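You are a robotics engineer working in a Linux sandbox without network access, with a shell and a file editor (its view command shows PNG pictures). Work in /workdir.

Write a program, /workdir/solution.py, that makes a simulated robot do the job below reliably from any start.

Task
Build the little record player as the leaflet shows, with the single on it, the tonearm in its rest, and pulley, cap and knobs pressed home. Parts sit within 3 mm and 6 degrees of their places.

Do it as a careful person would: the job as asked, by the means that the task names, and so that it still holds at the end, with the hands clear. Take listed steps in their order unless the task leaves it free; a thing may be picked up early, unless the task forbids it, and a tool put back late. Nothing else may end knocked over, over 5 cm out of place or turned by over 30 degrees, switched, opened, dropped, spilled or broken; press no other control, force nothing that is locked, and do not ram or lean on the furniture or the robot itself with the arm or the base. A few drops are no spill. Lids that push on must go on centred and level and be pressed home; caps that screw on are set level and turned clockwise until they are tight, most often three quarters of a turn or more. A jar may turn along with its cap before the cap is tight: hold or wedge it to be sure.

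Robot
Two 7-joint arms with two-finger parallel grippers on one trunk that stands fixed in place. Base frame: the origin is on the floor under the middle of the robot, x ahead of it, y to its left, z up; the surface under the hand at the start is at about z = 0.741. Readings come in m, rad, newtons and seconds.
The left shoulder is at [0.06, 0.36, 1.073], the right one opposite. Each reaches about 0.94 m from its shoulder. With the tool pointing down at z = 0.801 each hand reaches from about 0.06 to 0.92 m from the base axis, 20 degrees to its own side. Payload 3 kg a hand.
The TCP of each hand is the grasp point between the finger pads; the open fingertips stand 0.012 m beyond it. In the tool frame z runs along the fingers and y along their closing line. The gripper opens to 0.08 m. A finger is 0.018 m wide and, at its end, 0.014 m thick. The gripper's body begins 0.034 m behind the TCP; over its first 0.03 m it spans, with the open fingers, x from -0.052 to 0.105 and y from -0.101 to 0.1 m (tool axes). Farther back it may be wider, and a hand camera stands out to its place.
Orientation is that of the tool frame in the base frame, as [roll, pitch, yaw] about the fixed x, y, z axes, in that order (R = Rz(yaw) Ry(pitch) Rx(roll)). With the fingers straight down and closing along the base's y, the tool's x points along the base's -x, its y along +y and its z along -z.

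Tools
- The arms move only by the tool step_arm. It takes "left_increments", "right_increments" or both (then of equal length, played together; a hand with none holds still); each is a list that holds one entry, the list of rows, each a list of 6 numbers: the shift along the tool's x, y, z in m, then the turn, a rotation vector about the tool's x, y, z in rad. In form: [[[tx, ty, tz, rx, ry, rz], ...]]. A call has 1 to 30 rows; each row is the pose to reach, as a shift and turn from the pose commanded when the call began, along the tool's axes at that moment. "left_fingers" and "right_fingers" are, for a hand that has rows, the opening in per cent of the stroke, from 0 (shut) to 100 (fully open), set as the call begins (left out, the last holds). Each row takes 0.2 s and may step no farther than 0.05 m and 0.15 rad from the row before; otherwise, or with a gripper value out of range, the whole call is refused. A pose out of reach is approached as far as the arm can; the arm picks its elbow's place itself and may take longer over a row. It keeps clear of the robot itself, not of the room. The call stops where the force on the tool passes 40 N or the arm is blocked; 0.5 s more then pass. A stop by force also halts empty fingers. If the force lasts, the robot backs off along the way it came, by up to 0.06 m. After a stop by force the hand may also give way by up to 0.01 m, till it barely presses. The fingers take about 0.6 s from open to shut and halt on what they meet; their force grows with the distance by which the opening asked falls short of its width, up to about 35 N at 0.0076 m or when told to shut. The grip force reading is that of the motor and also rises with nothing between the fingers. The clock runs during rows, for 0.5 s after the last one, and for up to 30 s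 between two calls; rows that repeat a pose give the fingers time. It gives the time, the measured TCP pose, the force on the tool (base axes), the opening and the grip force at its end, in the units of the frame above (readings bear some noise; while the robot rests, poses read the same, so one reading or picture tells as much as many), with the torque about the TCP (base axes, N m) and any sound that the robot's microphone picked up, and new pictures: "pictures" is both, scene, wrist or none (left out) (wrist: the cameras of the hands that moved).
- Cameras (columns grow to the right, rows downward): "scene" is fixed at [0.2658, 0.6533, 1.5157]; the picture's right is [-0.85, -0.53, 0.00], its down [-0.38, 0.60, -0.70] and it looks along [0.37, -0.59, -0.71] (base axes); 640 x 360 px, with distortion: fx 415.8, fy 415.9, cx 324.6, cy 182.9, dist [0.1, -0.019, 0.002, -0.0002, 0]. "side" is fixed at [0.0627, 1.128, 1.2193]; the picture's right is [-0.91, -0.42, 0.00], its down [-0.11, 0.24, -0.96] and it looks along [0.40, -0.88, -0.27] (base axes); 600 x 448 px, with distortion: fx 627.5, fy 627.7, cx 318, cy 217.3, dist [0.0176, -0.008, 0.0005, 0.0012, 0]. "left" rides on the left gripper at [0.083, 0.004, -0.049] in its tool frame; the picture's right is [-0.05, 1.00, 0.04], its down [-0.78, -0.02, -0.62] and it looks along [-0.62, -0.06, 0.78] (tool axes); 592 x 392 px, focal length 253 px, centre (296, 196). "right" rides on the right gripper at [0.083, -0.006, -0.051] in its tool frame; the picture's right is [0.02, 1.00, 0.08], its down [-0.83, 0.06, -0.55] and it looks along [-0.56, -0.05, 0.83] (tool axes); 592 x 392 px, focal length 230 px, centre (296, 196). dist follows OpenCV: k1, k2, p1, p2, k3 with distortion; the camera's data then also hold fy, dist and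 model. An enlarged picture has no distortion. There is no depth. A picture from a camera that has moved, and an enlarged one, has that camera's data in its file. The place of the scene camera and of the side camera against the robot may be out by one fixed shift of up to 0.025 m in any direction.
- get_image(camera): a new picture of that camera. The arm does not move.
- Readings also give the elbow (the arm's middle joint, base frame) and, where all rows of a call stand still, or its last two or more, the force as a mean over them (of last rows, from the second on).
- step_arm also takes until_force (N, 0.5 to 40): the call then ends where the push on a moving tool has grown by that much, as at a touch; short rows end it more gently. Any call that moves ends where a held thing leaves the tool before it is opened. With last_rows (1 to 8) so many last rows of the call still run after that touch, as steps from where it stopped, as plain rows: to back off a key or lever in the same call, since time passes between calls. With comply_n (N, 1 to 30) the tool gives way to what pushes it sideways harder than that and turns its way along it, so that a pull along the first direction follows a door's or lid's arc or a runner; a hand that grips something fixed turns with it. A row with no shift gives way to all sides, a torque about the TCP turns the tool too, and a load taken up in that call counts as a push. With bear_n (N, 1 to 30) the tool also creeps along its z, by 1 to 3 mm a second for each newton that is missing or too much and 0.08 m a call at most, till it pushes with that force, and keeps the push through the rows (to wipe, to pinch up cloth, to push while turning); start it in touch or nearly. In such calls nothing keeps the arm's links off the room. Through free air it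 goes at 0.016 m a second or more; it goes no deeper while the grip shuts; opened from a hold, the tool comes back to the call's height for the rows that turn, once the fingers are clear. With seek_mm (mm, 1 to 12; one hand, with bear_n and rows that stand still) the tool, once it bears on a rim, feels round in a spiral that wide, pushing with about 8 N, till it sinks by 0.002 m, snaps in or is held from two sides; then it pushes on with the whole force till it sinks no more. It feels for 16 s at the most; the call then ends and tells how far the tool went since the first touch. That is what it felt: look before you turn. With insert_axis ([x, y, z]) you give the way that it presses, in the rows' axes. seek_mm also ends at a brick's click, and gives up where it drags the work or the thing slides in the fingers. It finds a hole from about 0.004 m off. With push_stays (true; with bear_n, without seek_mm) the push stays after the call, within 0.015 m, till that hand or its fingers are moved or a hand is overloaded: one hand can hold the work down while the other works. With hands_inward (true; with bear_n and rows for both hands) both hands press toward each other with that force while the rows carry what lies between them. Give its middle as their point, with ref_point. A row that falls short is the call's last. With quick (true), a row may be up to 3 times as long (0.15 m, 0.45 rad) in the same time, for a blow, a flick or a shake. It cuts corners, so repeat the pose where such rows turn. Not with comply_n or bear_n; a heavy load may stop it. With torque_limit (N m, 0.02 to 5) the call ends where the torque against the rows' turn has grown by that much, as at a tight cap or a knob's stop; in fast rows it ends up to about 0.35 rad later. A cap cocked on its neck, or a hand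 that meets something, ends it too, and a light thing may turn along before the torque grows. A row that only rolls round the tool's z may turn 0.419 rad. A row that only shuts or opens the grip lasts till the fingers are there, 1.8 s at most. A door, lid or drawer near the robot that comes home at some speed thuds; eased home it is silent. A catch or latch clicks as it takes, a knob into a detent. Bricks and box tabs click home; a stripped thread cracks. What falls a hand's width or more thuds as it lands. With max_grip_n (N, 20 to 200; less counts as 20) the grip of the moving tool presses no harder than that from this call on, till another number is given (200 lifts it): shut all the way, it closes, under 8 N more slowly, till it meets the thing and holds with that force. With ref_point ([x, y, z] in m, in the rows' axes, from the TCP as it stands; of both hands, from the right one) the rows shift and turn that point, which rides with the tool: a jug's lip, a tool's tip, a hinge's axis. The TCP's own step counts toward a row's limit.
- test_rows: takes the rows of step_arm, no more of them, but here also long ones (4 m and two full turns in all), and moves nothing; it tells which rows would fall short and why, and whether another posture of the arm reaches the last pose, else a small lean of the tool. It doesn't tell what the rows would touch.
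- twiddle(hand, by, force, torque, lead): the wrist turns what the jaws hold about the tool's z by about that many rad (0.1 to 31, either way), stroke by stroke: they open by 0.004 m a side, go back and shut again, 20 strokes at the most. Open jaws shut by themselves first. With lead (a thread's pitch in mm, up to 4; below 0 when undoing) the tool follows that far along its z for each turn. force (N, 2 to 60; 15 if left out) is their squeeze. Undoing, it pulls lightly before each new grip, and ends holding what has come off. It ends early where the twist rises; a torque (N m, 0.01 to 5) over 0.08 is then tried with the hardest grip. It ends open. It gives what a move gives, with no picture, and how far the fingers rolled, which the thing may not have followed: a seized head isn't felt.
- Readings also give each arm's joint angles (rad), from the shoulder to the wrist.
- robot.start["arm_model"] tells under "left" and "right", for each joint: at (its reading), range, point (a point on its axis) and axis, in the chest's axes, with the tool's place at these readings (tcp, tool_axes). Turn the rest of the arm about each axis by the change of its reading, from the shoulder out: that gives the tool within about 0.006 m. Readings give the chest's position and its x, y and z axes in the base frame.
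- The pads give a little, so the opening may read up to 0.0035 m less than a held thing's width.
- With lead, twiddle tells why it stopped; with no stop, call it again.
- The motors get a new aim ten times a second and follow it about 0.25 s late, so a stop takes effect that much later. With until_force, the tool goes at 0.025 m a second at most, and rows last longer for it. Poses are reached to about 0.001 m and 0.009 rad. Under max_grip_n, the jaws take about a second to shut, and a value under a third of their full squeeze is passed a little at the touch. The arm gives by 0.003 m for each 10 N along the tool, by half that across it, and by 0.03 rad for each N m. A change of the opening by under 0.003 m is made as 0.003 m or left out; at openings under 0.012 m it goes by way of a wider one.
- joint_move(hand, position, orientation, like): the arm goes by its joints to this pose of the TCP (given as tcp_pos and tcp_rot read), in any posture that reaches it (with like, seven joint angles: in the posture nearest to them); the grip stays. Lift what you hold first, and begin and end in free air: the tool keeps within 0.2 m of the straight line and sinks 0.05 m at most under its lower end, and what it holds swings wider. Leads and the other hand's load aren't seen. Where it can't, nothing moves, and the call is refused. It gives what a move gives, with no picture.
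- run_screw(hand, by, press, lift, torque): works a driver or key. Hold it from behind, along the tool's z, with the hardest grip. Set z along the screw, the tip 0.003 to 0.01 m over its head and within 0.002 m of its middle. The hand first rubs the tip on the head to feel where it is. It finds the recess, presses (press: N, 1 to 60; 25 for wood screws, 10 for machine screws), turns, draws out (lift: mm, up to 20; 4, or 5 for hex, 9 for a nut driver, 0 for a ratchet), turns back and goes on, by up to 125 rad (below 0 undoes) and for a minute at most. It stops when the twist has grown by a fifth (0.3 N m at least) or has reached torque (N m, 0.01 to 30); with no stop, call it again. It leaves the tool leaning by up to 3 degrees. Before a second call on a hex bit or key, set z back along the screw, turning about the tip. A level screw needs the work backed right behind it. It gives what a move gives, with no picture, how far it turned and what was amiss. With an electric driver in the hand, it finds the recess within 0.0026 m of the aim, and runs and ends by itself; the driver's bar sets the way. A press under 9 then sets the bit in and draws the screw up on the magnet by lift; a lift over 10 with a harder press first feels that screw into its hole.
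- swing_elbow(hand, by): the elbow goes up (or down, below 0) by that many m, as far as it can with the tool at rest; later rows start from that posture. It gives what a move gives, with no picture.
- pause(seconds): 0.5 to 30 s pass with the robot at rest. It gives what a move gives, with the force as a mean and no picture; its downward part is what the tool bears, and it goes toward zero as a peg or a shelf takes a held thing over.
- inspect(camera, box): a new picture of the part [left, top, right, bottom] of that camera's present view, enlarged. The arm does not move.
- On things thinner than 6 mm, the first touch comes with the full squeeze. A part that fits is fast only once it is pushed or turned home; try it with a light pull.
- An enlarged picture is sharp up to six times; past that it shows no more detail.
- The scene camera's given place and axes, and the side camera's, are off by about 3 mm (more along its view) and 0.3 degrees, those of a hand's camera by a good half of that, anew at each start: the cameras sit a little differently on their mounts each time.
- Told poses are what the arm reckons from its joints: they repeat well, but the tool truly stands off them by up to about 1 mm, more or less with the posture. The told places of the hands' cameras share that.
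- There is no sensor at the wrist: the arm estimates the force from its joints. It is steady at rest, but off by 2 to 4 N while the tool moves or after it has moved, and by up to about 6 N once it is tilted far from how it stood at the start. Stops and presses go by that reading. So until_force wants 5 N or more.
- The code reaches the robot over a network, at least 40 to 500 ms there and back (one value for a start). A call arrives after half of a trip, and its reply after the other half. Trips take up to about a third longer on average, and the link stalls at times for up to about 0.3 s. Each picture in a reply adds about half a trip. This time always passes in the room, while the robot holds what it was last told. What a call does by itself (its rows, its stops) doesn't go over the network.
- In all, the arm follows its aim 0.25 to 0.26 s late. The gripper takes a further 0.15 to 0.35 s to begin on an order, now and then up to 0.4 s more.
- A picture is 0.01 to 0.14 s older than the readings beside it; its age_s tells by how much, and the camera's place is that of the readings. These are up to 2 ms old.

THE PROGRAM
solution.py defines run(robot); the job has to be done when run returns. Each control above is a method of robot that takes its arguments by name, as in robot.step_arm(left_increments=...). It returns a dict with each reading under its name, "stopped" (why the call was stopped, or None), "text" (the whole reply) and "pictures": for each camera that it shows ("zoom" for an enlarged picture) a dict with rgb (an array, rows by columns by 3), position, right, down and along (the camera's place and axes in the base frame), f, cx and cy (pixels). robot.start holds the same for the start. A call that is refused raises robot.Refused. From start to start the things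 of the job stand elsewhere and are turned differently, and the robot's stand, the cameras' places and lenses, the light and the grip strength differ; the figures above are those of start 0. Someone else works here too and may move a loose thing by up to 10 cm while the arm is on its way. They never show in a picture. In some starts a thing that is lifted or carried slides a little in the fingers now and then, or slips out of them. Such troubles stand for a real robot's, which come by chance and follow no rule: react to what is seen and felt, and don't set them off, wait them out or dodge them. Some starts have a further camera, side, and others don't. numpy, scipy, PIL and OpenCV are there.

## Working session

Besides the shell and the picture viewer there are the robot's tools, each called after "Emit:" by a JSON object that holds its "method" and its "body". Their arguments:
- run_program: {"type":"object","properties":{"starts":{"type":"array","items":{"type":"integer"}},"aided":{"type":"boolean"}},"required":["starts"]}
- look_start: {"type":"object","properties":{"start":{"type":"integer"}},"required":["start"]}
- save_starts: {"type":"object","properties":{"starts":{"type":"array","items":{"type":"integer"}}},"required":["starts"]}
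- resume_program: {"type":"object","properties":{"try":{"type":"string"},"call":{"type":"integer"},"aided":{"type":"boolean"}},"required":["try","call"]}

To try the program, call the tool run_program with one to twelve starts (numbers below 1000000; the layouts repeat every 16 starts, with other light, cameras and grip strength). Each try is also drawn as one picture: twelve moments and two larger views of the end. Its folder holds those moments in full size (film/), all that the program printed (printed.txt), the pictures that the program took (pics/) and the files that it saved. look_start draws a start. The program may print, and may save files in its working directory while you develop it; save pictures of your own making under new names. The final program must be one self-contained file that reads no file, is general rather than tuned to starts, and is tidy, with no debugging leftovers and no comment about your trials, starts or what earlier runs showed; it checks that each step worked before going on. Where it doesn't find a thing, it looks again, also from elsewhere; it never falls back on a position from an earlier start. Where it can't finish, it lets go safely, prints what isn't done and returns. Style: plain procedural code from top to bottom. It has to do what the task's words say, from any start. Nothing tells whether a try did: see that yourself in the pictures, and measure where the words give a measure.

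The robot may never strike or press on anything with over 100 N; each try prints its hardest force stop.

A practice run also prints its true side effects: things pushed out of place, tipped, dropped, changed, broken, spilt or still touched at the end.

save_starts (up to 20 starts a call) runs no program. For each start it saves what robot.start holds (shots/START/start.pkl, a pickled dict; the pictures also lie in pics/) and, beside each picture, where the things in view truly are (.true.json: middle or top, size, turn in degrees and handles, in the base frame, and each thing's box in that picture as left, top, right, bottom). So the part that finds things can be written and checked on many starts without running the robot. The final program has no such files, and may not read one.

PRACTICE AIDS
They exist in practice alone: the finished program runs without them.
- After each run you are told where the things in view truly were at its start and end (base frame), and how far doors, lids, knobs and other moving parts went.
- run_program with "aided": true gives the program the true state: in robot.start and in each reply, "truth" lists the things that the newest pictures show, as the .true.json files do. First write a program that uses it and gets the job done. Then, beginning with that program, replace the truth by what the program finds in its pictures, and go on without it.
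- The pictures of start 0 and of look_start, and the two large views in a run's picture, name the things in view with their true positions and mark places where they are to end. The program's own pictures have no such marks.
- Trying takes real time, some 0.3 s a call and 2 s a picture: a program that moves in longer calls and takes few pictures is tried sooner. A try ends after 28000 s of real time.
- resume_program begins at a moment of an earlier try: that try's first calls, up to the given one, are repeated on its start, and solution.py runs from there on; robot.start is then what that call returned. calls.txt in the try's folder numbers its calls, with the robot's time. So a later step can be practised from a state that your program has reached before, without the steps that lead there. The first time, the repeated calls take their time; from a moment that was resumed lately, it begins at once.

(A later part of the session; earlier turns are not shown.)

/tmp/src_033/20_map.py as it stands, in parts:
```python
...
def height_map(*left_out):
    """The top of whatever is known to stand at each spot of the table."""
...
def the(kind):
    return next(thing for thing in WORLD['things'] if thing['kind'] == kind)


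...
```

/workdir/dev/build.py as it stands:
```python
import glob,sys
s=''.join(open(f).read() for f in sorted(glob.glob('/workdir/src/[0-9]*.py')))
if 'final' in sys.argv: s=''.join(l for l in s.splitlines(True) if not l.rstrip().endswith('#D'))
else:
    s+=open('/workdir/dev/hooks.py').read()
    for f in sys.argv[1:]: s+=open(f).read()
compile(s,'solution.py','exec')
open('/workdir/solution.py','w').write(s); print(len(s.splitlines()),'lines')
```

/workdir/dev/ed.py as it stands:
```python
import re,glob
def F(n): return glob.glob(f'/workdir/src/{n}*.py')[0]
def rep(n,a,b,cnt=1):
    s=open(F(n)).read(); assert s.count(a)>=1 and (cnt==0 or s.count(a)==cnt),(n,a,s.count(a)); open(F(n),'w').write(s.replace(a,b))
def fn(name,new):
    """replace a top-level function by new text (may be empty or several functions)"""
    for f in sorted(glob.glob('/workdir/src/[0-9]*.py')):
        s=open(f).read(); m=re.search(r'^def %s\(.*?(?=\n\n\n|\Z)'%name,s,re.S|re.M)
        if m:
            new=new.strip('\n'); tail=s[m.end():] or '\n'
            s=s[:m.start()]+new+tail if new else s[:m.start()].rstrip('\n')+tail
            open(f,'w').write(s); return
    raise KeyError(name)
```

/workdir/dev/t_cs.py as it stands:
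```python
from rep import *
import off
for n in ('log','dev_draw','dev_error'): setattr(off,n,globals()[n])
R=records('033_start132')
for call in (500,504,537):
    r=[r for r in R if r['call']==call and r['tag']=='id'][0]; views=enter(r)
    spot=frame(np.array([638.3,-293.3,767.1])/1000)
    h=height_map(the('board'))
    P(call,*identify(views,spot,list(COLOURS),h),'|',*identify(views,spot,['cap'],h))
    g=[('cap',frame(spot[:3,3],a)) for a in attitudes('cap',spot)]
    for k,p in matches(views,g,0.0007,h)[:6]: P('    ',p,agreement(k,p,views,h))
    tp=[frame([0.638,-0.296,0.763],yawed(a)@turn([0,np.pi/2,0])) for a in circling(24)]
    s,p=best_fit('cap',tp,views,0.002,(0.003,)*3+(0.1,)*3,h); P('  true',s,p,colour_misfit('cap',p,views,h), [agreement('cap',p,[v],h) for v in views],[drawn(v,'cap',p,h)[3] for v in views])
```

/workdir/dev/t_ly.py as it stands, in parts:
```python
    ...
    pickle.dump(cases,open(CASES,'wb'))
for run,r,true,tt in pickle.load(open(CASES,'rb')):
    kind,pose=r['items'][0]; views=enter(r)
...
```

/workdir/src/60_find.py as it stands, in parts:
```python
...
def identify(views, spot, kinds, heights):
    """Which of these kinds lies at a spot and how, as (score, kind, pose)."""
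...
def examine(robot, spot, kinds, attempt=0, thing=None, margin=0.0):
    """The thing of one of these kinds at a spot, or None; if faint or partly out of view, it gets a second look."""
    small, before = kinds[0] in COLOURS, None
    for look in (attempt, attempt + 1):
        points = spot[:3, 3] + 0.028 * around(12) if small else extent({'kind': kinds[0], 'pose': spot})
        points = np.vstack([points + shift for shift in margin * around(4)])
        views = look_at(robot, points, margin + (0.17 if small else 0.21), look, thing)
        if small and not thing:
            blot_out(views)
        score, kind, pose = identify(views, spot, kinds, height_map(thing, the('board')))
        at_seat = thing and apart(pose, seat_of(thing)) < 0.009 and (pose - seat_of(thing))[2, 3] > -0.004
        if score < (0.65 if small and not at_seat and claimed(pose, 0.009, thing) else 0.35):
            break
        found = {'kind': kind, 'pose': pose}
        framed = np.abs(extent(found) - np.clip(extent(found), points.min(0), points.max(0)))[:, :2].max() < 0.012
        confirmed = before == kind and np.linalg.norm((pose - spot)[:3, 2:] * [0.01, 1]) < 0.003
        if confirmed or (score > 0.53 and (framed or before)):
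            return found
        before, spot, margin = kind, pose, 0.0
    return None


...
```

```bash
cd /workdir/dev && python - <<'E'
from ed import *
rep('60',"""        score, kind, pose = identify(views, spot, kinds, height_map(thing, the('board')))""",
"""        score, kind, pose = identify(views, spot, kinds, height_map(thing, None if small else the('board')))""")
E
sed -i "s/^for run,r,true,tt in pickle.load(open(CASES,'rb')):/for run,r,true,tt in pickle.load(open(CASES,'rb')):\n    if run<sys.argv[2]: continue/" t_ly.py
sed -i "s/h=height_map(the('board'))/h=height_map()/" t_cs.py
(OMP_NUM_THREADS=1 python t_cs.py > /tmp/cs.txt 2>&1 &); OMP_NUM_THREADS=1 timeout 560 python t_ly.py new 029; cat /tmp/cs.txt
```

```text
029_start93 181 pulley -> pulley 0.3889 <573.2 284.5 760.7 y39.5 t88.7> [-0.77 1.5 1.72] 90
029_start93 185 pulley -> pulley 0.4225 <574.6 283.1 756.7 y33.8 t93.4> [0.64 0.14 -2.37] 90
032_start135 122 pulley -> pulley 0.4549 <657.5 -110.8 746.0 y-177.0 t86.9> [0.53 -0.82 -2.02] 90
pulley 58 [0.39 0.56 0.73]
pillar 2 [0.72 0.72 0.73]
knob 6 [0.6 0.64 0.7]
idler 3 [0.75 0.75 0.76]
ring 4 [0.75 0.77 0.82]
adaptor 1 [0.85 0.85 0.85]
cap 2 [0.57 0.57 0.59]
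bad 3 of 76 327.8
500 0.5631 cap <637.6 -295.0 763.8 y149.4 t89.7> | 0.5631 cap <637.6 -295.0 763.8 y149.4 t89.7>
     <641.8 -296.1 759.1 y180.0 t20.1> 0.2671
     <642.5 -296.8 755.1 y-135.0 t20.1> 0.1631
     <640.4 -296.1 763.1 y135.0 t20.1> 0.1464
     <641.8 -296.8 759.1 y-135.0 t41.3> 0.2321
     <639.7 -296.8 763.1 y90.0 t41.3> 0.2259
     <639.0 -296.1 763.1 y90.0 t20.1> 0.1964
  true 0.5498 <637.6 -295.1 763.7 y149.0 t89.9> 0 [np.float64(0.35762328798334425), np.float64(0.7420181893690252)] [np.float64(1.0), np.float64(1.0)]
504 0.2447 cap <636.7 -294.7 759.1 y162.7 t1.1> | 0.2447 cap <636.7 -294.7 759.1 y162.7 t1.1>
     <637.6 -294.7 763.1 y-45.0 t20.1> 0.2073
     <640.4 -289.1 751.1 y67.5 t41.3> 0.158
     <636.9 -300.3 773.1 y-112.5 t41.3> 0.1521
     <636.9 -304.5 781.1 y-0.0 t20.1> 0.0764
     <636.9 -305.9 781.1 y45.0 t20.1> 0.1086
     <639.0 -293.3 763.1 y-90.0 t20.1> 0.2205
  true 0.4139 <638.0 -294.9 764.1 y149.6 t90.2> 0 [np.float64(0.21629908578694673), np.float64(0.5591713772469693)] [np.float64(0.7355371900826446), np.float64(1.0)]
537 0.5984 cap <637.9 -294.7 764.4 y150.5 t89.9> | 0.5984 cap <637.9 -294.7 764.4 y150.5 t89.9>
     <638.3 -294.7 765.1 y-135.0 t20.1> 0.2533
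     <639.0 -294.7 765.1 y-90.0 t20.1> 0.2445
     <639.7 -294.7 759.1 y-0.0 t0.0> 0.1585
     <637.6 -295.4 765.1 y-45.0 t20.1> 0.2279
     <637.6 -296.1 765.1 y90.0 t20.1> 0.1901
     <639.0 -294.7 765.1 y180.0 t20.1> 0.1741
  true 0.6175 <638.0 -294.7 763.9 y149.4 t89.7> 0 [np.float64(0.751546775820598), np.float64(0.4833681168629725)] [np.float64(1.0), np.float64(1.0)]
```

```bash
cd /workdir && python dev/build.py final && wc -l solution.py && awk 'length>120' solution.py; grep -n "dev_\|#D\|truth\|open(\|import " solution.py; grep -n "log(" solution.py; python -m pyflakes solution.py 2>&1 | head; python - <<'E'
import ast,re
src=open('/workdir/solution.py').read(); t=ast.parse(src)
for n in t.body:
    names=[n.name] if isinstance(n,ast.FunctionDef) else [x.id for tt in getattr(n,'targets',[]) for x in ast.walk(tt) if isinstance(x,ast.Name)]
    for nm in names:
        if len(re.findall(r'\b'+nm+r'\b',src))<2: print('unused',nm)
    if isinstance(n,ast.FunctionDef):
        st={x.id for x in ast.walk(n) if isinstance(x,ast.Name) and isinstance(x.ctx,ast.Store)}|{a.arg for a in n.args.args}
        ld={x.id for x in ast.walk(n) if isinstance(x,ast.Name) and isinstance(x.ctx,ast.Load)}
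        if st-ld-{'_'}: print(n.name,st-ld-{'_'})
E
cp solution.py /tmp/sol_final3.py; rm -rf /tmp/src_034; cp -r src /tmp/src_034
```

```text
1786 lines
1786 solution.py
7:import itertools
9:import cv2
10:import numpy as np
11:from scipy.optimize import least_squares
12:from scipy.spatial.transform import Rotation
762:    red, green, blue = np.log(np.median(tones, 0))
python3.13: No module named pyflakes
```

Emit:
{"method": "run_program", "body": {"starts": [160,161,162,163,164,165,166,167,172,173,174,175]}}

```text
start 160: the program ran to its end; ended at 1529 s after 661 calls; force stops 0; side effects: none; picture: runs/034_start160/film.png
truly, at the start (base frame, m): record player plinth middle [0.624, -0.043, 0.797], turned -90.0 degrees; idler wheel middle [0.466, 0.268, 0.755], turned 49.0 degrees; white bearing ring middle [0.456, 0.204, 0.754], turned -23.0 degrees; spoked platter middle [0.644, 0.223, 0.758], turned 167.0 degrees; yellow single adaptor middle [0.47, 0.152, 0.757], turned -76.0 degrees; vinyl single middle [0.642, -0.3, 0.785], turned -104.0 degrees; arm pillar middle [0.441, -0.213, 0.765], turned -116.0 degrees; red arm rest middle [0.417, -0.446, 0.76], turned -120.0 degrees; tonearm middle [0.471, -0.009, 0.773], turned -180.0 degrees; brass counterweight middle [0.484, 0.308, 0.757], turned -11.0 degrees; motor pulley middle [0.588, -0.38, 0.757], turned 40.0 degrees; steel pivot cap middle [0.589, -0.223, 0.758], turned -4.0 degrees; cream knob middle [0.422, -0.276, 0.749], turned 144.0 degrees; cream knob middle [0.453, -0.373, 0.758], turned -7.0 degrees; record player project board middle [0.589, -0.029, 0.765], turned -90.0 degrees; record player leaflet middle [0.907, 0.164, 0.878], turned -98.0 degrees
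truly, at the end (base frame, m): record player plinth middle [0.624, -0.043, 0.797], turned -90.0 degrees; idler wheel middle [0.692, -0.073, 0.806], turned 41.0 degrees; white bearing ring middle [0.624, -0.006, 0.797], turned -25.0 degrees; spoked platter middle [0.624, -0.006, 0.808], turned 165.0 degrees; yellow single adaptor middle [0.624, -0.005, 0.822], turned -78.0 degrees; vinyl single middle [0.624, -0.005, 0.817], turned -103.0 degrees; arm pillar middle [0.686, -0.142, 0.807], turned -116.0 degrees; red arm rest middle [0.601, -0.142, 0.812], turned -90.0 degrees; tonearm middle [0.633, -0.146, 0.831], turned -91.0 degrees; brass counterweight middle [0.717, -0.143, 0.837], turned -41.0 degrees; motor pulley middle [0.695, -0.094, 0.806], turned 79.0 degrees; steel pivot cap middle [0.686, -0.142, 0.842], turned 34.0 degrees; cream knob middle [0.543, 0.07, 0.804], turned 114.0 degrees; cream knob middle [0.544, -0.092, 0.804], turned 12.0 degrees
The record player is built.

start 161: the program ran to its end; ended at 1075 s after 529 calls; force stops 0; side effects: none; picture: runs/034_start161/film.png
truly, at the start (base frame, m): record player plinth middle [0.621, 0.137, 0.803], turned -88.0 degrees; idler wheel middle [0.383, 0.359, 0.759], turned 90.0 degrees; white bearing ring middle [0.432, 0.46, 0.758], turned 5.0 degrees; spoked platter middle [0.547, 0.384, 0.761], turned -71.0 degrees; yellow single adaptor middle [0.46, 0.294, 0.76], turned 68.0 degrees; vinyl single middle [0.649, -0.159, 0.789], turned 104.0 degrees; arm pillar middle [0.463, -0.24, 0.768], turned -37.0 degrees; red arm rest middle [0.51, -0.207, 0.774], turned 22.0 degrees; tonearm middle [0.444, 0.13, 0.777], turned -174.0 degrees; brass counterweight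 middle [0.68, -0.26, 0.76], turned -10.0 degrees; motor pulley middle [0.383, 0.472, 0.76], turned 83.0 degrees; steel pivot cap middle [0.439, -0.145, 0.761], turned 81.0 degrees; cream knob middle [0.412, 0.055, 0.761], turned -104.0 degrees; cream knob middle [0.448, -0.096, 0.761], turned 106.0 degrees; record player project board middle [0.569, 0.121, 0.769], turned -84.0 degrees; duster middle [0.8, -0.418, 0.759], its own corners [[0.74, -0.403, 0.756], [0.754, -0.484, 0.744], [0.873, -0.345, 0.744], [0.814, -0.278, 0.746]], 32% lying open
truly, at the end (base frame, m): record player plinth middle [0.621, 0.137, 0.803], turned -88.0 degrees; idler wheel middle [0.693, 0.109, 0.812], turned 92.0 degrees; white bearing ring middle [0.619, 0.177, 0.802], turned 7.0 degrees; spoked platter middle [0.619, 0.177, 0.814], turned -73.0 degrees; yellow single adaptor middle [0.619, 0.176, 0.828], turned 67.0 degrees; vinyl single middle [0.62, 0.176, 0.823], turned 90.0 degrees; arm pillar middle [0.689, 0.036, 0.813], turned -34.0 degrees; red arm rest middle [0.6, 0.033, 0.818], turned 92.0 degrees; tonearm middle [0.634, 0.03, 0.837], turned -88.0 degrees; brass counterweight middle [0.722, 0.037, 0.844], turned -7.0 degrees; motor pulley middle [0.696, 0.087, 0.811], turned -88.0 degrees; steel pivot cap middle [0.689, 0.036, 0.85], turned 83.0 degrees; cream knob middle [0.531, 0.252, 0.809], turned -117.0 degrees; cream knob middle [0.538, 0.083, 0.809], turned 123.0 degrees; purple band t-shirt middle [0.695, 0.732, 0.787], its own corners (two of the hem, then the upper outer ends) [[0.564, 0.719, 0.748], [0.7, 0.757, 0.745], [0.604, 0.6, 0.745], [0.61, 0.788, 0.745]], the middle of its top edge [0.825, 0.716, 0.749], 13% lying open
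The record player is built.

start 162: the program ran to its end; ended at 1265 s after 543 calls; force stops 0; side effects: none; picture: runs/034_start162/film.png
truly, at the start (base frame, m): record player plinth middle [0.684, 0.013, 0.794], turned -93.0 degrees; idler wheel middle [0.524, 0.276, 0.753], turned -35.0 degrees; white bearing ring middle [0.471, 0.184, 0.75], turned -127.0 degrees; spoked platter middle [0.672, 0.308, 0.756], turned -129.0 degrees; yellow single adaptor middle [0.503, 0.18, 0.755], turned 68.0 degrees; vinyl single middle [0.73, -0.241, 0.782], turned -51.0 degrees; arm pillar middle [0.483, -0.093, 0.753], turned -164.0 degrees; red arm rest middle [0.493, -0.132, 0.758], turned -177.0 degrees; tonearm middle [0.53, 0.025, 0.771], turned -173.0 degrees; brass counterweight middle [0.804, -0.132, 0.755], turned 80.0 degrees; motor pulley middle [0.612, 0.192, 0.755], turned 22.0 degrees; steel pivot cap middle [0.747, -0.335, 0.756], turned 128.0 degrees; cream knob middle [0.529, -0.21, 0.756], turned -38.0 degrees; cream knob middle [0.554, -0.175, 0.756], turned 46.0 degrees; record player project board middle [0.647, 0.019, 0.763], turned -83.0 degrees; record player leaflet middle [0.94, 0.119, 0.872], turned -85.0 degrees
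truly, at the end (base frame, m): record player plinth middle [0.685, 0.013, 0.794], turned -93.0 degrees; idler wheel middle [0.749, -0.019, 0.803], turned -38.0 degrees; white bearing ring middle [0.687, 0.05, 0.794], turned 172.0 degrees; spoked platter middle [0.686, 0.05, 0.805], turned -129.0 degrees; yellow single adaptor middle [0.687, 0.05, 0.818], turned 65.0 degrees; vinyl single middle [0.687, 0.05, 0.813], turned -67.0 degrees; arm pillar middle [0.739, -0.087, 0.804], turned -167.0 degrees; red arm rest middle [0.656, -0.083, 0.809], turned -93.0 degrees; tonearm middle [0.687, -0.089, 0.827], turned -93.0 degrees; brass counterweight middle [0.77, -0.089, 0.833], turned 78.0 degrees; motor pulley middle [0.751, -0.041, 0.803], turned -143.0 degrees; steel pivot cap middle [0.739, -0.087, 0.839], turned 125.0 degrees; cream knob middle [0.603, -0.031, 0.8], turned -25.0 degrees; cream knob middle [0.611, 0.128, 0.8], turned 9.0 degrees
The record player is built.

start 163: the program ran to its end; ended at 1113 s after 564 calls; force stops 0; side effects: wj amp nut1 tipped; picture: runs/034_start163/film.png
truly, at the start (base frame, m): record player plinth middle [0.641, 0.001, 0.802], turned -105.0 degrees; idler wheel middle [0.546, 0.286, 0.758], turned -37.0 degrees; white bearing ring middle [0.722, 0.35, 0.757], turned -9.0 degrees; spoked platter middle [0.716, 0.235, 0.761], turned -87.0 degrees; yellow single adaptor middle [0.536, 0.206, 0.76], turned -128.0 degrees; vinyl single middle [0.637, -0.296, 0.789], turned 102.0 degrees; arm pillar middle [0.595, -0.441, 0.754], turned 172.0 degrees; red arm rest middle [0.456, -0.102, 0.773], turned 109.0 degrees; tonearm middle [0.495, 0.026, 0.777], turned 174.0 degrees; brass counterweight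 middle [0.443, -0.285, 0.76], turned -72.0 degrees; motor pulley middle [0.585, 0.348, 0.76], turned -152.0 degrees; steel pivot cap middle [0.508, -0.208, 0.761], turned 178.0 degrees; cream knob middle [0.516, -0.167, 0.761], turned 145.0 degrees; cream knob middle [0.43, -0.322, 0.761], turned 136.0 degrees; record player project board middle [0.614, -0.007, 0.769], turned -96.0 degrees
truly, at the end (base frame, m): record player plinth middle [0.641, 0.002, 0.802], turned -105.0 degrees; idler wheel middle [0.701, -0.046, 0.811], turned -36.0 degrees; white bearing ring middle [0.651, 0.039, 0.801], turned -9.0 degrees; spoked platter middle [0.651, 0.039, 0.813], turned -90.0 degrees; yellow single adaptor middle [0.652, 0.04, 0.827], turned -129.0 degrees; vinyl single middle [0.652, 0.04, 0.822], turned 97.0 degrees; arm pillar middle [0.677, -0.114, 0.812], turned -108.0 degrees; red arm rest middle [0.591, -0.091, 0.817], turned 75.0 degrees; tonearm middle [0.623, -0.104, 0.836], turned -105.0 degrees; brass counterweight middle [0.708, -0.122, 0.843], turned -43.0 degrees; motor pulley middle [0.698, -0.068, 0.811], turned -168.0 degrees; steel pivot cap middle [0.676, -0.114, 0.849], turned 178.0 degrees; cream knob middle [0.59, 0.136, 0.808], turned 85.0 degrees; cream knob middle [0.547, -0.026, 0.808], turned 135.0 degrees
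The record player is built.

start 164: the program ran to its end; ended at 1084 s after 554 calls; force stops 0; side effects: none; picture: runs/034_start164/film.png
truly, at the start (base frame, m): record player plinth middle [0.671, 0.002, 0.803], turned -91.0 degrees; idler wheel middle [0.486, -0.018, 0.76], turned 64.0 degrees; white bearing ring middle [0.549, 0.206, 0.759], turned -160.0 degrees; spoked platter middle [0.68, 0.324, 0.763], turned 178.0 degrees; yellow single adaptor middle [0.512, 0.187, 0.762], turned -34.0 degrees; vinyl single middle [0.678, -0.28, 0.79], turned -83.0 degrees; arm pillar middle [0.559, -0.219, 0.77], turned -138.0 degrees; red arm rest middle [0.458, -0.171, 0.765], turned 129.0 degrees; tonearm middle [0.509, 0.017, 0.778], turned 179.0 degrees; brass counterweight middle [0.63, -0.174, 0.762], turned 42.0 degrees; motor pulley middle [0.569, 0.301, 0.762], turned -12.0 degrees; steel pivot cap middle [0.554, -0.308, 0.763], turned 154.0 degrees; cream knob middle [0.495, -0.16, 0.763], turned -79.0 degrees; cream knob middle [0.609, -0.385, 0.763], turned -66.0 degrees; record player project board middle [0.627, -0.005, 0.77], turned -91.0 degrees
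truly, at the end (base frame, m): record player plinth middle [0.673, 0.004, 0.803], turned -91.0 degrees; idler wheel middle [0.74, -0.028, 0.812], turned 17.0 degrees; white bearing ring middle [0.674, 0.042, 0.802], turned -160.0 degrees; spoked platter middle [0.674, 0.042, 0.814], turned -179.0 degrees; yellow single adaptor middle [0.674, 0.042, 0.827], turned -37.0 degrees; vinyl single middle [0.674, 0.043, 0.822], turned -88.0 degrees; arm pillar middle [0.732, -0.097, 0.813], turned -141.0 degrees; red arm rest middle [0.647, -0.095, 0.818], turned 88.0 degrees; tonearm middle [0.679, -0.101, 0.836], turned -91.0 degrees; brass counterweight middle [0.764, -0.098, 0.843], turned 89.0 degrees; motor pulley middle [0.742, -0.049, 0.811], turned 71.0 degrees; steel pivot cap middle [0.732, -0.097, 0.848], turned 153.0 degrees; cream knob middle [0.594, 0.12, 0.809], turned -83.0 degrees; cream knob middle [0.59, -0.043, 0.809], turned -53.0 degrees
The record player is built.

start 165: the program ran to its end; ended at 1327 s after 563 calls; force stops 0; side effects: none; picture: runs/034_start165/film.png
truly, at the start (base frame, m): record player plinth middle [0.623, -0.198, 0.799], turned -103.0 degrees; idler wheel middle [0.511, 0.19, 0.756], turned -27.0 degrees; white bearing ring middle [0.574, 0.058, 0.755], turned 167.0 degrees; spoked platter middle [0.704, 0.137, 0.759], turned 52.0 degrees; yellow single adaptor middle [0.471, 0.025, 0.757], turned 136.0 degrees; vinyl single middle [0.604, -0.449, 0.786], turned -91.0 degrees; arm pillar middle [0.384, -0.356, 0.756], turned -13.0 degrees; red arm rest middle [0.384, -0.42, 0.761], turned -42.0 degrees; tonearm middle [0.462, -0.135, 0.774], turned 175.0 degrees; brass counterweight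 middle [0.378, -0.505, 0.748], turned -140.0 degrees; motor pulley middle [0.479, 0.208, 0.758], turned -91.0 degrees; steel pivot cap middle [0.417, -0.48, 0.759], turned 148.0 degrees; cream knob middle [0.526, -0.574, 0.749], turned 145.0 degrees; cream knob middle [0.41, -0.45, 0.759], turned 164.0 degrees; record player project board middle [0.58, -0.166, 0.766], turned -95.0 degrees
truly, at the end (base frame, m): record player plinth middle [0.624, -0.198, 0.799], turned -103.0 degrees; idler wheel middle [0.684, -0.243, 0.808], turned -25.0 degrees; white bearing ring middle [0.632, -0.161, 0.798], turned 169.0 degrees; spoked platter middle [0.632, -0.161, 0.809], turned 47.0 degrees; yellow single adaptor middle [0.632, -0.16, 0.823], turned 139.0 degrees; vinyl single middle [0.632, -0.16, 0.818], turned -52.0 degrees; arm pillar middle [0.662, -0.31, 0.808], turned -10.0 degrees; red arm rest middle [0.578, -0.291, 0.813], turned -102.0 degrees; tonearm middle [0.609, -0.303, 0.832], turned -102.0 degrees; brass counterweight middle [0.693, -0.317, 0.839], turned 177.0 degrees; motor pulley middle [0.682, -0.265, 0.807], turned -115.0 degrees; steel pivot cap middle [0.662, -0.31, 0.844], turned -179.0 degrees; cream knob middle [0.532, -0.229, 0.805], turned 132.0 degrees; cream knob middle [0.568, -0.068, 0.805], turned 152.0 degrees; folded purple t-shirt middle [0.691, 0.728, 0.771], turned -94.0 degrees
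The record player is built.

start 166: the program ran to its end; ended at 998 s after 538 calls; force stops 0; side effects: none; picture: runs/034_start166/film.png
truly, at the start (base frame, m): record player plinth middle [0.615, -0.036, 0.797], turned -80.0 degrees; idler wheel middle [0.47, 0.26, 0.753], turned 120.0 degrees; white bearing ring middle [0.568, 0.136, 0.752], turned -25.0 degrees; spoked platter middle [0.616, 0.292, 0.756], turned 129.0 degrees; yellow single adaptor middle [0.447, 0.119, 0.754], turned 141.0 degrees; vinyl single middle [0.666, -0.34, 0.784], turned 93.0 degrees; arm pillar middle [0.683, -0.216, 0.763], turned -175.0 degrees; red arm rest middle [0.416, -0.131, 0.758], turned -176.0 degrees; tonearm middle [0.461, -0.046, 0.772], turned -175.0 degrees; brass counterweight middle [0.466, -0.335, 0.755], turned 85.0 degrees; motor pulley middle [0.485, 0.159, 0.755], turned -167.0 degrees; steel pivot cap middle [0.492, -0.452, 0.756], turned 171.0 degrees; cream knob middle [0.691, -0.428, 0.756], turned -56.0 degrees; cream knob middle [0.607, -0.418, 0.756], turned 34.0 degrees; record player project board middle [0.587, -0.056, 0.763], turned -85.0 degrees
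truly, at the end (base frame, m): record player plinth middle [0.616, -0.036, 0.797], turned -80.0 degrees; idler wheel middle [0.691, -0.055, 0.806], turned 115.0 degrees; white bearing ring middle [0.609, 0.003, 0.796], turned -31.0 degrees; spoked platter middle [0.609, 0.003, 0.808], turned 130.0 degrees; yellow single adaptor middle [0.609, 0.003, 0.823], turned 136.0 degrees; vinyl single middle [0.609, 0.003, 0.817], turned 90.0 degrees; arm pillar middle [0.697, -0.128, 0.807], turned 179.0 degrees; red arm rest middle [0.608, -0.143, 0.813], turned -81.0 degrees; tonearm middle [0.643, -0.142, 0.832], turned -81.0 degrees; brass counterweight middle [0.73, -0.123, 0.839], turned 80.0 degrees; motor pulley middle [0.698, -0.077, 0.806], turned 73.0 degrees; steel pivot cap middle [0.697, -0.128, 0.845], turned 166.0 degrees; cream knob middle [0.54, -0.101, 0.804], turned 35.0 degrees; cream knob middle [0.511, 0.067, 0.804], turned 29.0 degrees; purple band t-shirt middle [0.718, 0.554, 0.781], its own corners (two of the hem, then the upper outer ends) [[0.587, 0.542, 0.742], [0.723, 0.579, 0.739], [0.626, 0.422, 0.739], [0.633, 0.61, 0.739]], the middle of its top edge [0.848, 0.537, 0.743], 13% lying open; folded purple t-shirt middle [0.532, 0.844, 0.767], turned -84.0 degrees
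The record player is built.

start 167: the program ran to its end; ended at 1156 s after 583 calls; force stops 0; side effects: none; picture: runs/034_start167/film.png
truly, at the start (base frame, m): record player plinth middle [0.62, 0.08, 0.787], turned -101.0 degrees; idler wheel middle [0.533, 0.351, 0.746], turned 115.0 degrees; white bearing ring middle [0.517, 0.426, 0.745], turned 20.0 degrees; spoked platter middle [0.679, 0.304, 0.749], turned 175.0 degrees; yellow single adaptor middle [0.48, 0.249, 0.747], turned -95.0 degrees; vinyl single middle [0.631, -0.211, 0.775], turned 74.0 degrees; arm pillar middle [0.72, -0.181, 0.755], turned 78.0 degrees; red arm rest middle [0.421, -0.069, 0.751], turned -162.0 degrees; tonearm middle [0.476, 0.084, 0.763], turned 177.0 degrees; brass counterweight middle [0.495, -0.114, 0.748], turned -123.0 degrees; motor pulley middle [0.657, -0.11, 0.748], turned -118.0 degrees; steel pivot cap middle [0.545, 0.399, 0.749], turned -22.0 degrees; cream knob middle [0.564, -0.118, 0.749], turned -78.0 degrees; cream knob middle [0.484, -0.178, 0.749], turned 92.0 degrees; record player project board middle [0.591, 0.059, 0.756], turned -93.0 degrees; record player leaflet middle [0.907, 0.195, 0.869], turned -96.0 degrees
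truly, at the end (base frame, m): record player plinth middle [0.621, 0.08, 0.787], turned -101.0 degrees; idler wheel middle [0.68, 0.039, 0.796], turned 120.0 degrees; white bearing ring middle [0.628, 0.116, 0.787], turned 25.0 degrees; spoked platter middle [0.628, 0.116, 0.798], turned 169.0 degrees; yellow single adaptor middle [0.628, 0.117, 0.811], turned -91.0 degrees; vinyl single middle [0.628, 0.117, 0.806], turned 69.0 degrees; arm pillar middle [0.662, -0.027, 0.797], turned 82.0 degrees; red arm rest middle [0.579, -0.011, 0.802], turned -101.0 degrees; tonearm middle [0.61, -0.022, 0.82], turned -101.0 degrees; brass counterweight middle [0.693, -0.033, 0.827], turned -44.0 degrees; motor pulley middle [0.679, 0.018, 0.796], turned 137.0 degrees; steel pivot cap middle [0.662, -0.027, 0.832], turned -18.0 degrees; cream knob middle [0.563, 0.205, 0.793], turned -74.0 degrees; cream knob middle [0.533, 0.048, 0.793], turned 112.0 degrees
The record player is built.

start 172: the program ran to its end; ended at 1161 s after 542 calls; force stops 0; side effects: none; picture: runs/034_start172/film.png
truly, at the start (base frame, m): record player plinth middle [0.572, -0.044, 0.799], turned -94.0 degrees; idler wheel middle [0.406, 0.168, 0.755], turned 75.0 degrees; white bearing ring middle [0.467, 0.327, 0.754], turned 132.0 degrees; spoked platter middle [0.609, 0.223, 0.758], turned -160.0 degrees; yellow single adaptor middle [0.437, 0.107, 0.757], turned 122.0 degrees; vinyl single middle [0.55, -0.354, 0.786], turned 76.0 degrees; arm pillar middle [0.337, -0.442, 0.765], turned 126.0 degrees; red arm rest middle [0.433, -0.286, 0.77], turned -23.0 degrees; tonearm middle [0.4, -0.037, 0.774], turned 175.0 degrees; brass counterweight middle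 [0.55, -0.247, 0.757], turned -122.0 degrees; motor pulley middle [0.4, 0.258, 0.757], turned 108.0 degrees; steel pivot cap middle [0.353, -0.343, 0.758], turned 65.0 degrees; cream knob middle [0.386, -0.272, 0.758], turned 142.0 degrees; cream knob middle [0.33, -0.232, 0.748], turned -159.0 degrees; record player project board middle [0.521, -0.068, 0.765], turned -95.0 degrees; duster middle [0.651, -0.639, 0.756], its own corners [[0.595, -0.614, 0.753], [0.594, -0.696, 0.741], [0.736, -0.58, 0.741], [0.69, -0.504, 0.743]], 32% lying open
truly, at the end (base frame, m): record player plinth middle [0.571, -0.045, 0.799], turned -93.0 degrees; idler wheel middle [0.639, -0.079, 0.808], turned 71.0 degrees; white bearing ring middle [0.574, -0.006, 0.798], turned 129.0 degrees; spoked platter middle [0.574, -0.005, 0.81], turned -154.0 degrees; yellow single adaptor middle [0.573, -0.006, 0.824], turned 119.0 degrees; vinyl single middle [0.573, -0.006, 0.819], turned 90.0 degrees; arm pillar middle [0.629, -0.152, 0.809], turned 122.0 degrees; red arm rest middle [0.541, -0.147, 0.814], turned 87.0 degrees; tonearm middle [0.574, -0.153, 0.833], turned -94.0 degrees; brass counterweight middle [0.662, -0.154, 0.84], turned -66.0 degrees; motor pulley middle [0.641, -0.102, 0.808], turned -92.0 degrees; steel pivot cap middle [0.629, -0.151, 0.846], turned 62.0 degrees; cream knob middle [0.484, -0.091, 0.805], turned 138.0 degrees; cream knob middle [0.494, 0.078, 0.805], turned -177.0 degrees; duster middle [0.651, -0.639, 0.756], its own corners [[0.595, -0.614, 0.753], [0.594, -0.696, 0.741], [0.736, -0.58, 0.741], [0.69, -0.504, 0.743]], 32% lying open
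The record player is built.

start 173: the program ran to its end; ended at 1132 s after 550 calls; force stops 0; side effects: none; picture: runs/034_start173/film.png
truly, at the start (base frame, m): record player plinth middle [0.737, 0.017, 0.802], turned -88.0 degrees; idler wheel middle [0.66, 0.233, 0.757], turned 91.0 degrees; white bearing ring middle [0.556, 0.245, 0.756], turned 47.0 degrees; spoked platter middle [0.775, 0.329, 0.76], turned 79.0 degrees; yellow single adaptor middle [0.551, 0.157, 0.759], turned -16.0 degrees; vinyl single middle [0.75, -0.3, 0.788], turned -109.0 degrees; arm pillar middle [0.656, -0.191, 0.767], turned 89.0 degrees; red arm rest middle [0.531, -0.046, 0.772], turned 34.0 degrees; tonearm middle [0.564, 0.006, 0.776], turned -178.0 degrees; brass counterweight middle [0.65, -0.299, 0.759], turned -75.0 degrees; motor pulley middle [0.643, 0.287, 0.759], turned -138.0 degrees; steel pivot cap middle [0.546, -0.232, 0.76], turned -147.0 degrees; cream knob middle [0.84, -0.242, 0.76], turned -69.0 degrees; cream knob middle [0.69, -0.375, 0.76], turned 71.0 degrees; record player project board middle [0.689, -0.011, 0.768], turned -88.0 degrees
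truly, at the end (base frame, m): record player plinth middle [0.737, 0.017, 0.802], turned -88.0 degrees; idler wheel middle [0.809, -0.011, 0.811], turned 93.0 degrees; white bearing ring middle [0.736, 0.057, 0.801], turned 49.0 degrees; spoked platter middle [0.736, 0.057, 0.813], turned 77.0 degrees; yellow single adaptor middle [0.736, 0.057, 0.828], turned -13.0 degrees; vinyl single middle [0.736, 0.057, 0.822], turned -121.0 degrees; arm pillar middle [0.806, -0.085, 0.812], turned 92.0 degrees; red arm rest middle [0.716, -0.089, 0.817], turned 92.0 degrees; tonearm middle [0.75, -0.092, 0.837], turned -88.0 degrees; brass counterweight middle [0.839, -0.085, 0.844], turned -76.0 degrees; motor pulley middle [0.813, -0.034, 0.811], turned -135.0 degrees; steel pivot cap middle [0.806, -0.085, 0.85], turned -146.0 degrees; cream knob middle [0.647, 0.134, 0.808], turned -66.0 degrees; cream knob middle [0.653, -0.038, 0.808], turned 74.0 degrees
The record player is built.

start 174: the program ran to its end; ended at 1415 s after 626 calls; force stops 0; side effects: none; picture: runs/034_start174/film.png
truly, at the start (base frame, m): record player plinth middle [0.554, 0.066, 0.786], turned -80.0 degrees; idler wheel middle [0.357, 0.309, 0.745], turned -89.0 degrees; white bearing ring middle [0.593, 0.307, 0.744], turned 142.0 degrees; spoked platter middle [0.543, 0.426, 0.747], turned -56.0 degrees; yellow single adaptor middle [0.421, 0.212, 0.746], turned -175.0 degrees; vinyl single middle [0.587, -0.218, 0.774], turned -61.0 degrees; arm pillar middle [0.484, -0.314, 0.754], turned 5.0 degrees; red arm rest middle [0.345, 0.03, 0.749], turned 36.0 degrees; tonearm middle [0.403, 0.078, 0.761], turned -6.0 degrees; brass counterweight middle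 [0.674, -0.199, 0.746], turned -163.0 degrees; motor pulley middle [0.446, 0.289, 0.746], turned 52.0 degrees; steel pivot cap middle [0.393, -0.231, 0.747], turned 109.0 degrees; cream knob middle [0.396, -0.35, 0.743], turned 102.0 degrees; cream knob middle [0.45, -0.359, 0.738], turned -51.0 degrees; record player leaflet middle [0.802, 0.186, 0.868], turned -83.0 degrees; record player project board middle [0.518, 0.052, 0.754], turned -86.0 degrees
truly, at the end (base frame, m): record player plinth middle [0.554, 0.066, 0.786], turned -80.0 degrees; idler wheel middle [0.625, 0.049, 0.795], turned -93.0 degrees; white bearing ring middle [0.547, 0.102, 0.786], turned 138.0 degrees; spoked platter middle [0.547, 0.102, 0.797], turned -64.0 degrees; yellow single adaptor middle [0.547, 0.103, 0.811], turned -178.0 degrees; vinyl single middle [0.547, 0.103, 0.805], turned -61.0 degrees; arm pillar middle [0.632, -0.02, 0.796], turned -2.0 degrees; red arm rest middle [0.549, -0.035, 0.801], turned 101.0 degrees; tonearm middle [0.581, -0.034, 0.819], turned -80.0 degrees; brass counterweight middle [0.663, -0.014, 0.826], turned -177.0 degrees; motor pulley middle [0.632, 0.028, 0.795], turned 58.0 degrees; steel pivot cap middle [0.632, -0.02, 0.831], turned 105.0 degrees; cream knob middle [0.455, 0.162, 0.792], turned 156.0 degrees; cream knob middle [0.484, 0.003, 0.792], turned -40.0 degrees; purple band t-shirt middle [0.665, 0.658, 0.774], its own corners (two of the hem, then the upper outer ends) [[0.535, 0.65, 0.735], [0.671, 0.683, 0.732], [0.57, 0.529, 0.732], [0.582, 0.717, 0.732]], the middle of its top edge [0.795, 0.637, 0.736], 13% lying open
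The record player is built.

start 175: the program ran to its end; ended at 1264 s after 554 calls; force stops 0; side effects: none; picture: runs/034_start175/film.png
truly, at the start (base frame, m): record player plinth middle [0.737, 0.064, 0.795], turned -101.0 degrees; idler wheel middle [0.571, 0.371, 0.751], turned -36.0 degrees; white bearing ring middle [0.546, 0.288, 0.75], turned -41.0 degrees; spoked platter middle [0.701, 0.367, 0.754], turned 112.0 degrees; yellow single adaptor middle [0.566, 0.205, 0.752], turned 10.0 degrees; vinyl single middle [0.774, -0.232, 0.781], turned 71.0 degrees; arm pillar middle [0.549, -0.311, 0.751], turned 28.0 degrees; red arm rest middle [0.574, -0.227, 0.766], turned 69.0 degrees; tonearm middle [0.583, 0.084, 0.769], turned -12.0 degrees; brass counterweight middle [0.556, -0.111, 0.753], turned 70.0 degrees; motor pulley middle [0.535, 0.135, 0.752], turned 83.0 degrees; steel pivot cap middle [0.656, -0.16, 0.754], turned -55.0 degrees; cream knob middle [0.643, -0.236, 0.754], turned -52.0 degrees; cream knob middle [0.698, -0.134, 0.754], turned 134.0 degrees; record player project board middle [0.699, 0.05, 0.761], turned -86.0 degrees
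truly, at the end (base frame, m): record player plinth middle [0.737, 0.064, 0.795], turned -101.0 degrees; idler wheel middle [0.801, 0.02, 0.804], turned -77.0 degrees; white bearing ring middle [0.746, 0.103, 0.794], turned -36.0 degrees; spoked platter middle [0.745, 0.103, 0.806], turned 107.0 degrees; yellow single adaptor middle [0.745, 0.103, 0.821], turned 14.0 degrees; vinyl single middle [0.745, 0.103, 0.815], turned 155.0 degrees; arm pillar middle [0.78, -0.051, 0.805], turned 31.0 degrees; red arm rest middle [0.692, -0.033, 0.81], turned 79.0 degrees; tonearm middle [0.725, -0.045, 0.83], turned -102.0 degrees; brass counterweight middle [0.813, -0.058, 0.837], turned 73.0 degrees; motor pulley middle [0.799, -0.003, 0.804], turned 145.0 degrees; steel pivot cap middle [0.78, -0.051, 0.842], turned -22.0 degrees; cream knob middle [0.643, 0.03, 0.801], turned -48.0 degrees; cream knob middle [0.677, 0.198, 0.801], turned 130.0 degrees
The record player is built.
```

```bash
cd /workdir && cat > /tmp/chk.py <<'E'
import numpy as np
# plinth(x,y,z,yaw), idler, ring, platter, adaptor, single, pillar, rest(+yaw), tonearm(+yaw), weight, pulley, cap, knob, knob
D={
160:[(624,-43,797,-90),(692,-73,806),(624,-6,797),(624,-6,808),(624,-5,822),(624,-5,817),(686,-142,807),(601,-142,812,-90),(633,-146,831,-91),(717,-143,837),(695,-94,806),(686,-142,842),(543,70,804),(544,-92,804)],
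161:[(621,137,803,-88),(693,109,812),(619,177,802),(619,177,814),(619,176,828),(620,176,823),(689,36,813),(600,33,818,92),(634,30,837,-88),(722,37,844),(696,87,811),(689,36,850),(531,252,809),(538,83,809)],
162:[(685,13,794,-93),(749,-19,803),(687,50,794),(686,50,805),(687,50,818),(687,50,813),(739,-87,804),(656,-83,809,-93),(687,-89,827,-93),(770,-89,833),(751,-41,803),(739,-87,839),(611,128,800),(603,-31,800)],
163:[(641,2,802,-105),(701,-46,811),(651,39,801),(651,39,813),(652,40,827),(652,40,822),(677,-114,812),(591,-91,817,75),(623,-104,836,-105),(708,-122,843),(698,-68,811),(676,-114,849),(590,136,808),(547,-26,808)],
164:[(673,4,803,-91),(740,-28,812),(674,42,802),(674,42,814),(674,42,827),(674,43,822),(732,-97,813),(647,-95,818,88),(679,-101,836,-91),(764,-98,843),(742,-49,811),(732,-97,848),(594,120,809),(590,-43,809)],
165:[(624,-198,799,-103),(684,-243,808),(632,-161,798),(632,-161,809),(632,-160,823),(632,-160,818),(662,-310,808),(578,-291,813,-102),(609,-303,832,-102),(693,-317,839),(682,-265,807),(662,-310,844),(568,-68,805),(532,-229,805)],
166:[(616,-36,797,-80),(691,-55,806),(609,3,796),(609,3,808),(609,3,823),(609,3,817),(697,-128,807),(608,-143,813,-81),(643,-142,832,-81),(730,-123,839),(698,-77,806),(697,-128,845),(511,67,804),(540,-101,804)],
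167:[(621,80,787,-101),(680,39,796),(628,116,787),(628,116,798),(628,117,811),(628,117,806),(662,-27,797),(579,-11,802,-101),(610,-22,820,-101),(693,-33,827),(679,18,796),(662,-27,832),(563,205,793),(533,48,793)],
172:[(571,-45,799,-93),(639,-79,808),(574,-6,798),(574,-5,810),(573,-6,824),(573,-6,819),(629,-152,809),(541,-147,814,87),(574,-153,833,-94),(662,-154,840),(641,-102,808),(629,-151,846),(494,78,805),(484,-91,805)],
173:[(737,17,802,-88),(809,-11,811),(736,57,801),(736,57,813),(736,57,828),(736,57,822),(806,-85,812),(716,-89,817,92),(750,-92,837,-88),(839,-85,844),(813,-34,811),(806,-85,850),(647,134,808),(653,-38,808)],
174:[(554,66,786,-80),(625,49,795),(547,102,786),(547,102,797),(547,103,811),(547,103,805),(632,-20,796),(549,-35,801,101),(581,-34,819,-80),(663,-14,826),(632,28,795),(632,-20,831),(455,162,792),(484,3,792)],
175:[(737,64,795,-101),(801,20,804),(746,103,794),(745,103,806),(745,103,821),(745,103,815),(780,-51,805),(692,-33,810,79),(725,-45,830,-102),(813,-58,837),(799,-3,804),(780,-51,842),(677,198,801),(643,30,801)]}
N='idler ring platter adaptor single pillar rest tonearm weight pulley cap knob knob'.split()
S=np.array([(31.6,71.8,13.5),(-40,0,4),(-40,0,16),(-40,0,30.5),(-40,0,25),(105.4,65.5,15),(105.4,-24.8,20),(110.4,9.3,40.5),(105.4,98.7,46.5),(54.7,75,12.8),(105.4,65.5,52.3),(-120,-86,10.2),(52.3,-86,10.2)])
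from scipy.optimize import least_squares
for s,d in D.items():
    p=np.array(d[0][:3]); X=np.array([q[:3] for q in d[1:]])-p
    def f(x):
        a=np.radians(d[0][3]+x[1]); R=np.array([[np.cos(a),-np.sin(a),0],[np.sin(a),np.cos(a),0],[0,0,1]])
        return X@R-x[0]*(S-[0,0,4.5])
    x=least_squares(lambda x:f(x).ravel(),[.96,0],bounds=([.8,-.5],[1.1,.5])).x; e=np.linalg.norm(f(x),axis=1)
    print(s,'scale %.3f'%x[0],'worst %.1f mm (%s)'%(e.max(),N[e.argmax()]),'rest yaw',(d[7][3]-d[0][3]+90)%180-90,'arm yaw',d[8][3]-d[0][3])
E
python /tmp/chk.py; for s in 160 161 162 163 164 165 166 167 172 173 174 175; do echo -n "$s pauses: $(grep -c pause runs/034_start$s/calls.txt) thud: $(grep -ci thud runs/034_start$s/calls.txt) | "; grep -n pause runs/034_start$s/calls.txt | cut -c1-40 | tr '\n' ';'; echo; done; head -3 runs/034_start160/calls.txt | cut -c1-200; grep -n "pause" -B8 -A6 src/40_arms.py; cmp solution.py /tmp/sol_final3.py && echo same
```

```text
160 scale 0.941 worst 1.9 mm (knob) rest yaw 0 arm yaw -1
161 scale 0.982 worst 1.7 mm (tonearm) rest yaw 0 arm yaw 0
162 scale 0.922 worst 1.4 mm (pulley) rest yaw 0 arm yaw 0
163 scale 0.975 worst 1.4 mm (tonearm) rest yaw 0 arm yaw 0
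164 scale 0.946 worst 1.2 mm (single) rest yaw -1 arm yaw 0
165 scale 0.955 worst 1.5 mm (knob) rest yaw 1 arm yaw 1
166 scale 0.991 worst 1.8 mm (knob) rest yaw -1 arm yaw -1
167 scale 0.927 worst 1.7 mm (pulley) rest yaw 0 arm yaw 0
172 scale 0.979 worst 1.3 mm (tonearm) rest yaw 0 arm yaw -1
173 scale 0.995 worst 1.2 mm (pulley) rest yaw 0 arm yaw 0
174 scale 0.935 worst 1.3 mm (pulley) rest yaw 1 arm yaw 0
175 scale 0.991 worst 1.3 mm (ring) rest yaw 0 arm yaw -1
160 pauses: 1 thud: 0 | 335:335 814.4 s pause;
161 pauses: 0 thud: 0 | 
162 pauses: 0 thud: 0 | 
163 pauses: 0 thud: 0 | 
164 pauses: 0 thud: 0 | 
165 pauses: 0 thud: 0 | 
166 pauses: 0 thud: 0 | 
167 pauses: 1 thud: 0 | 272:272 602.5 s pause;
172 pauses: 0 thud: 0 | 
173 pauses: 0 thud: 0 | 
174 pauses: 0 thud: 0 | 
175 pauses: 0 thud: 0 | 
1 4.0 s step_arm
2 6.8 s step_arm
3 7.2 s inspect
117-        options[f'{hand}_increments'] = [[difference(aim(hand), pose).round(6).tolist() for pose in rows]]
118-        WORLD['now'] = robot.step_arm(**options)
119-        WORLD['snapped'] |= 'heard: snap' in WORLD['now']['text']
120-        dev_reply({hand: rows})  #D
121-        free = not WORLD['now']['stopped'] and near(tool(hand), rows[-1], 0.008, 0.022)
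122-        WORLD['calm'][hand] = WORLD['calm'][hand] + 1 if free and 'bear_n' not in options else 0
123-        WORLD['aim'][hand] = blend(rows[-1], tool(hand), np.clip(1 / (WORLD['calm'][hand] + 0.5), 0.15, 1))
124-        if 'left the tool' in WORLD['now']['text']:
125:            WORLD['now'] = robot.pause(seconds=2)
126-        if not free:
127-            return False
128-    return True
129-
130-
131-def set_fingers(robot, hand, width):
same
```

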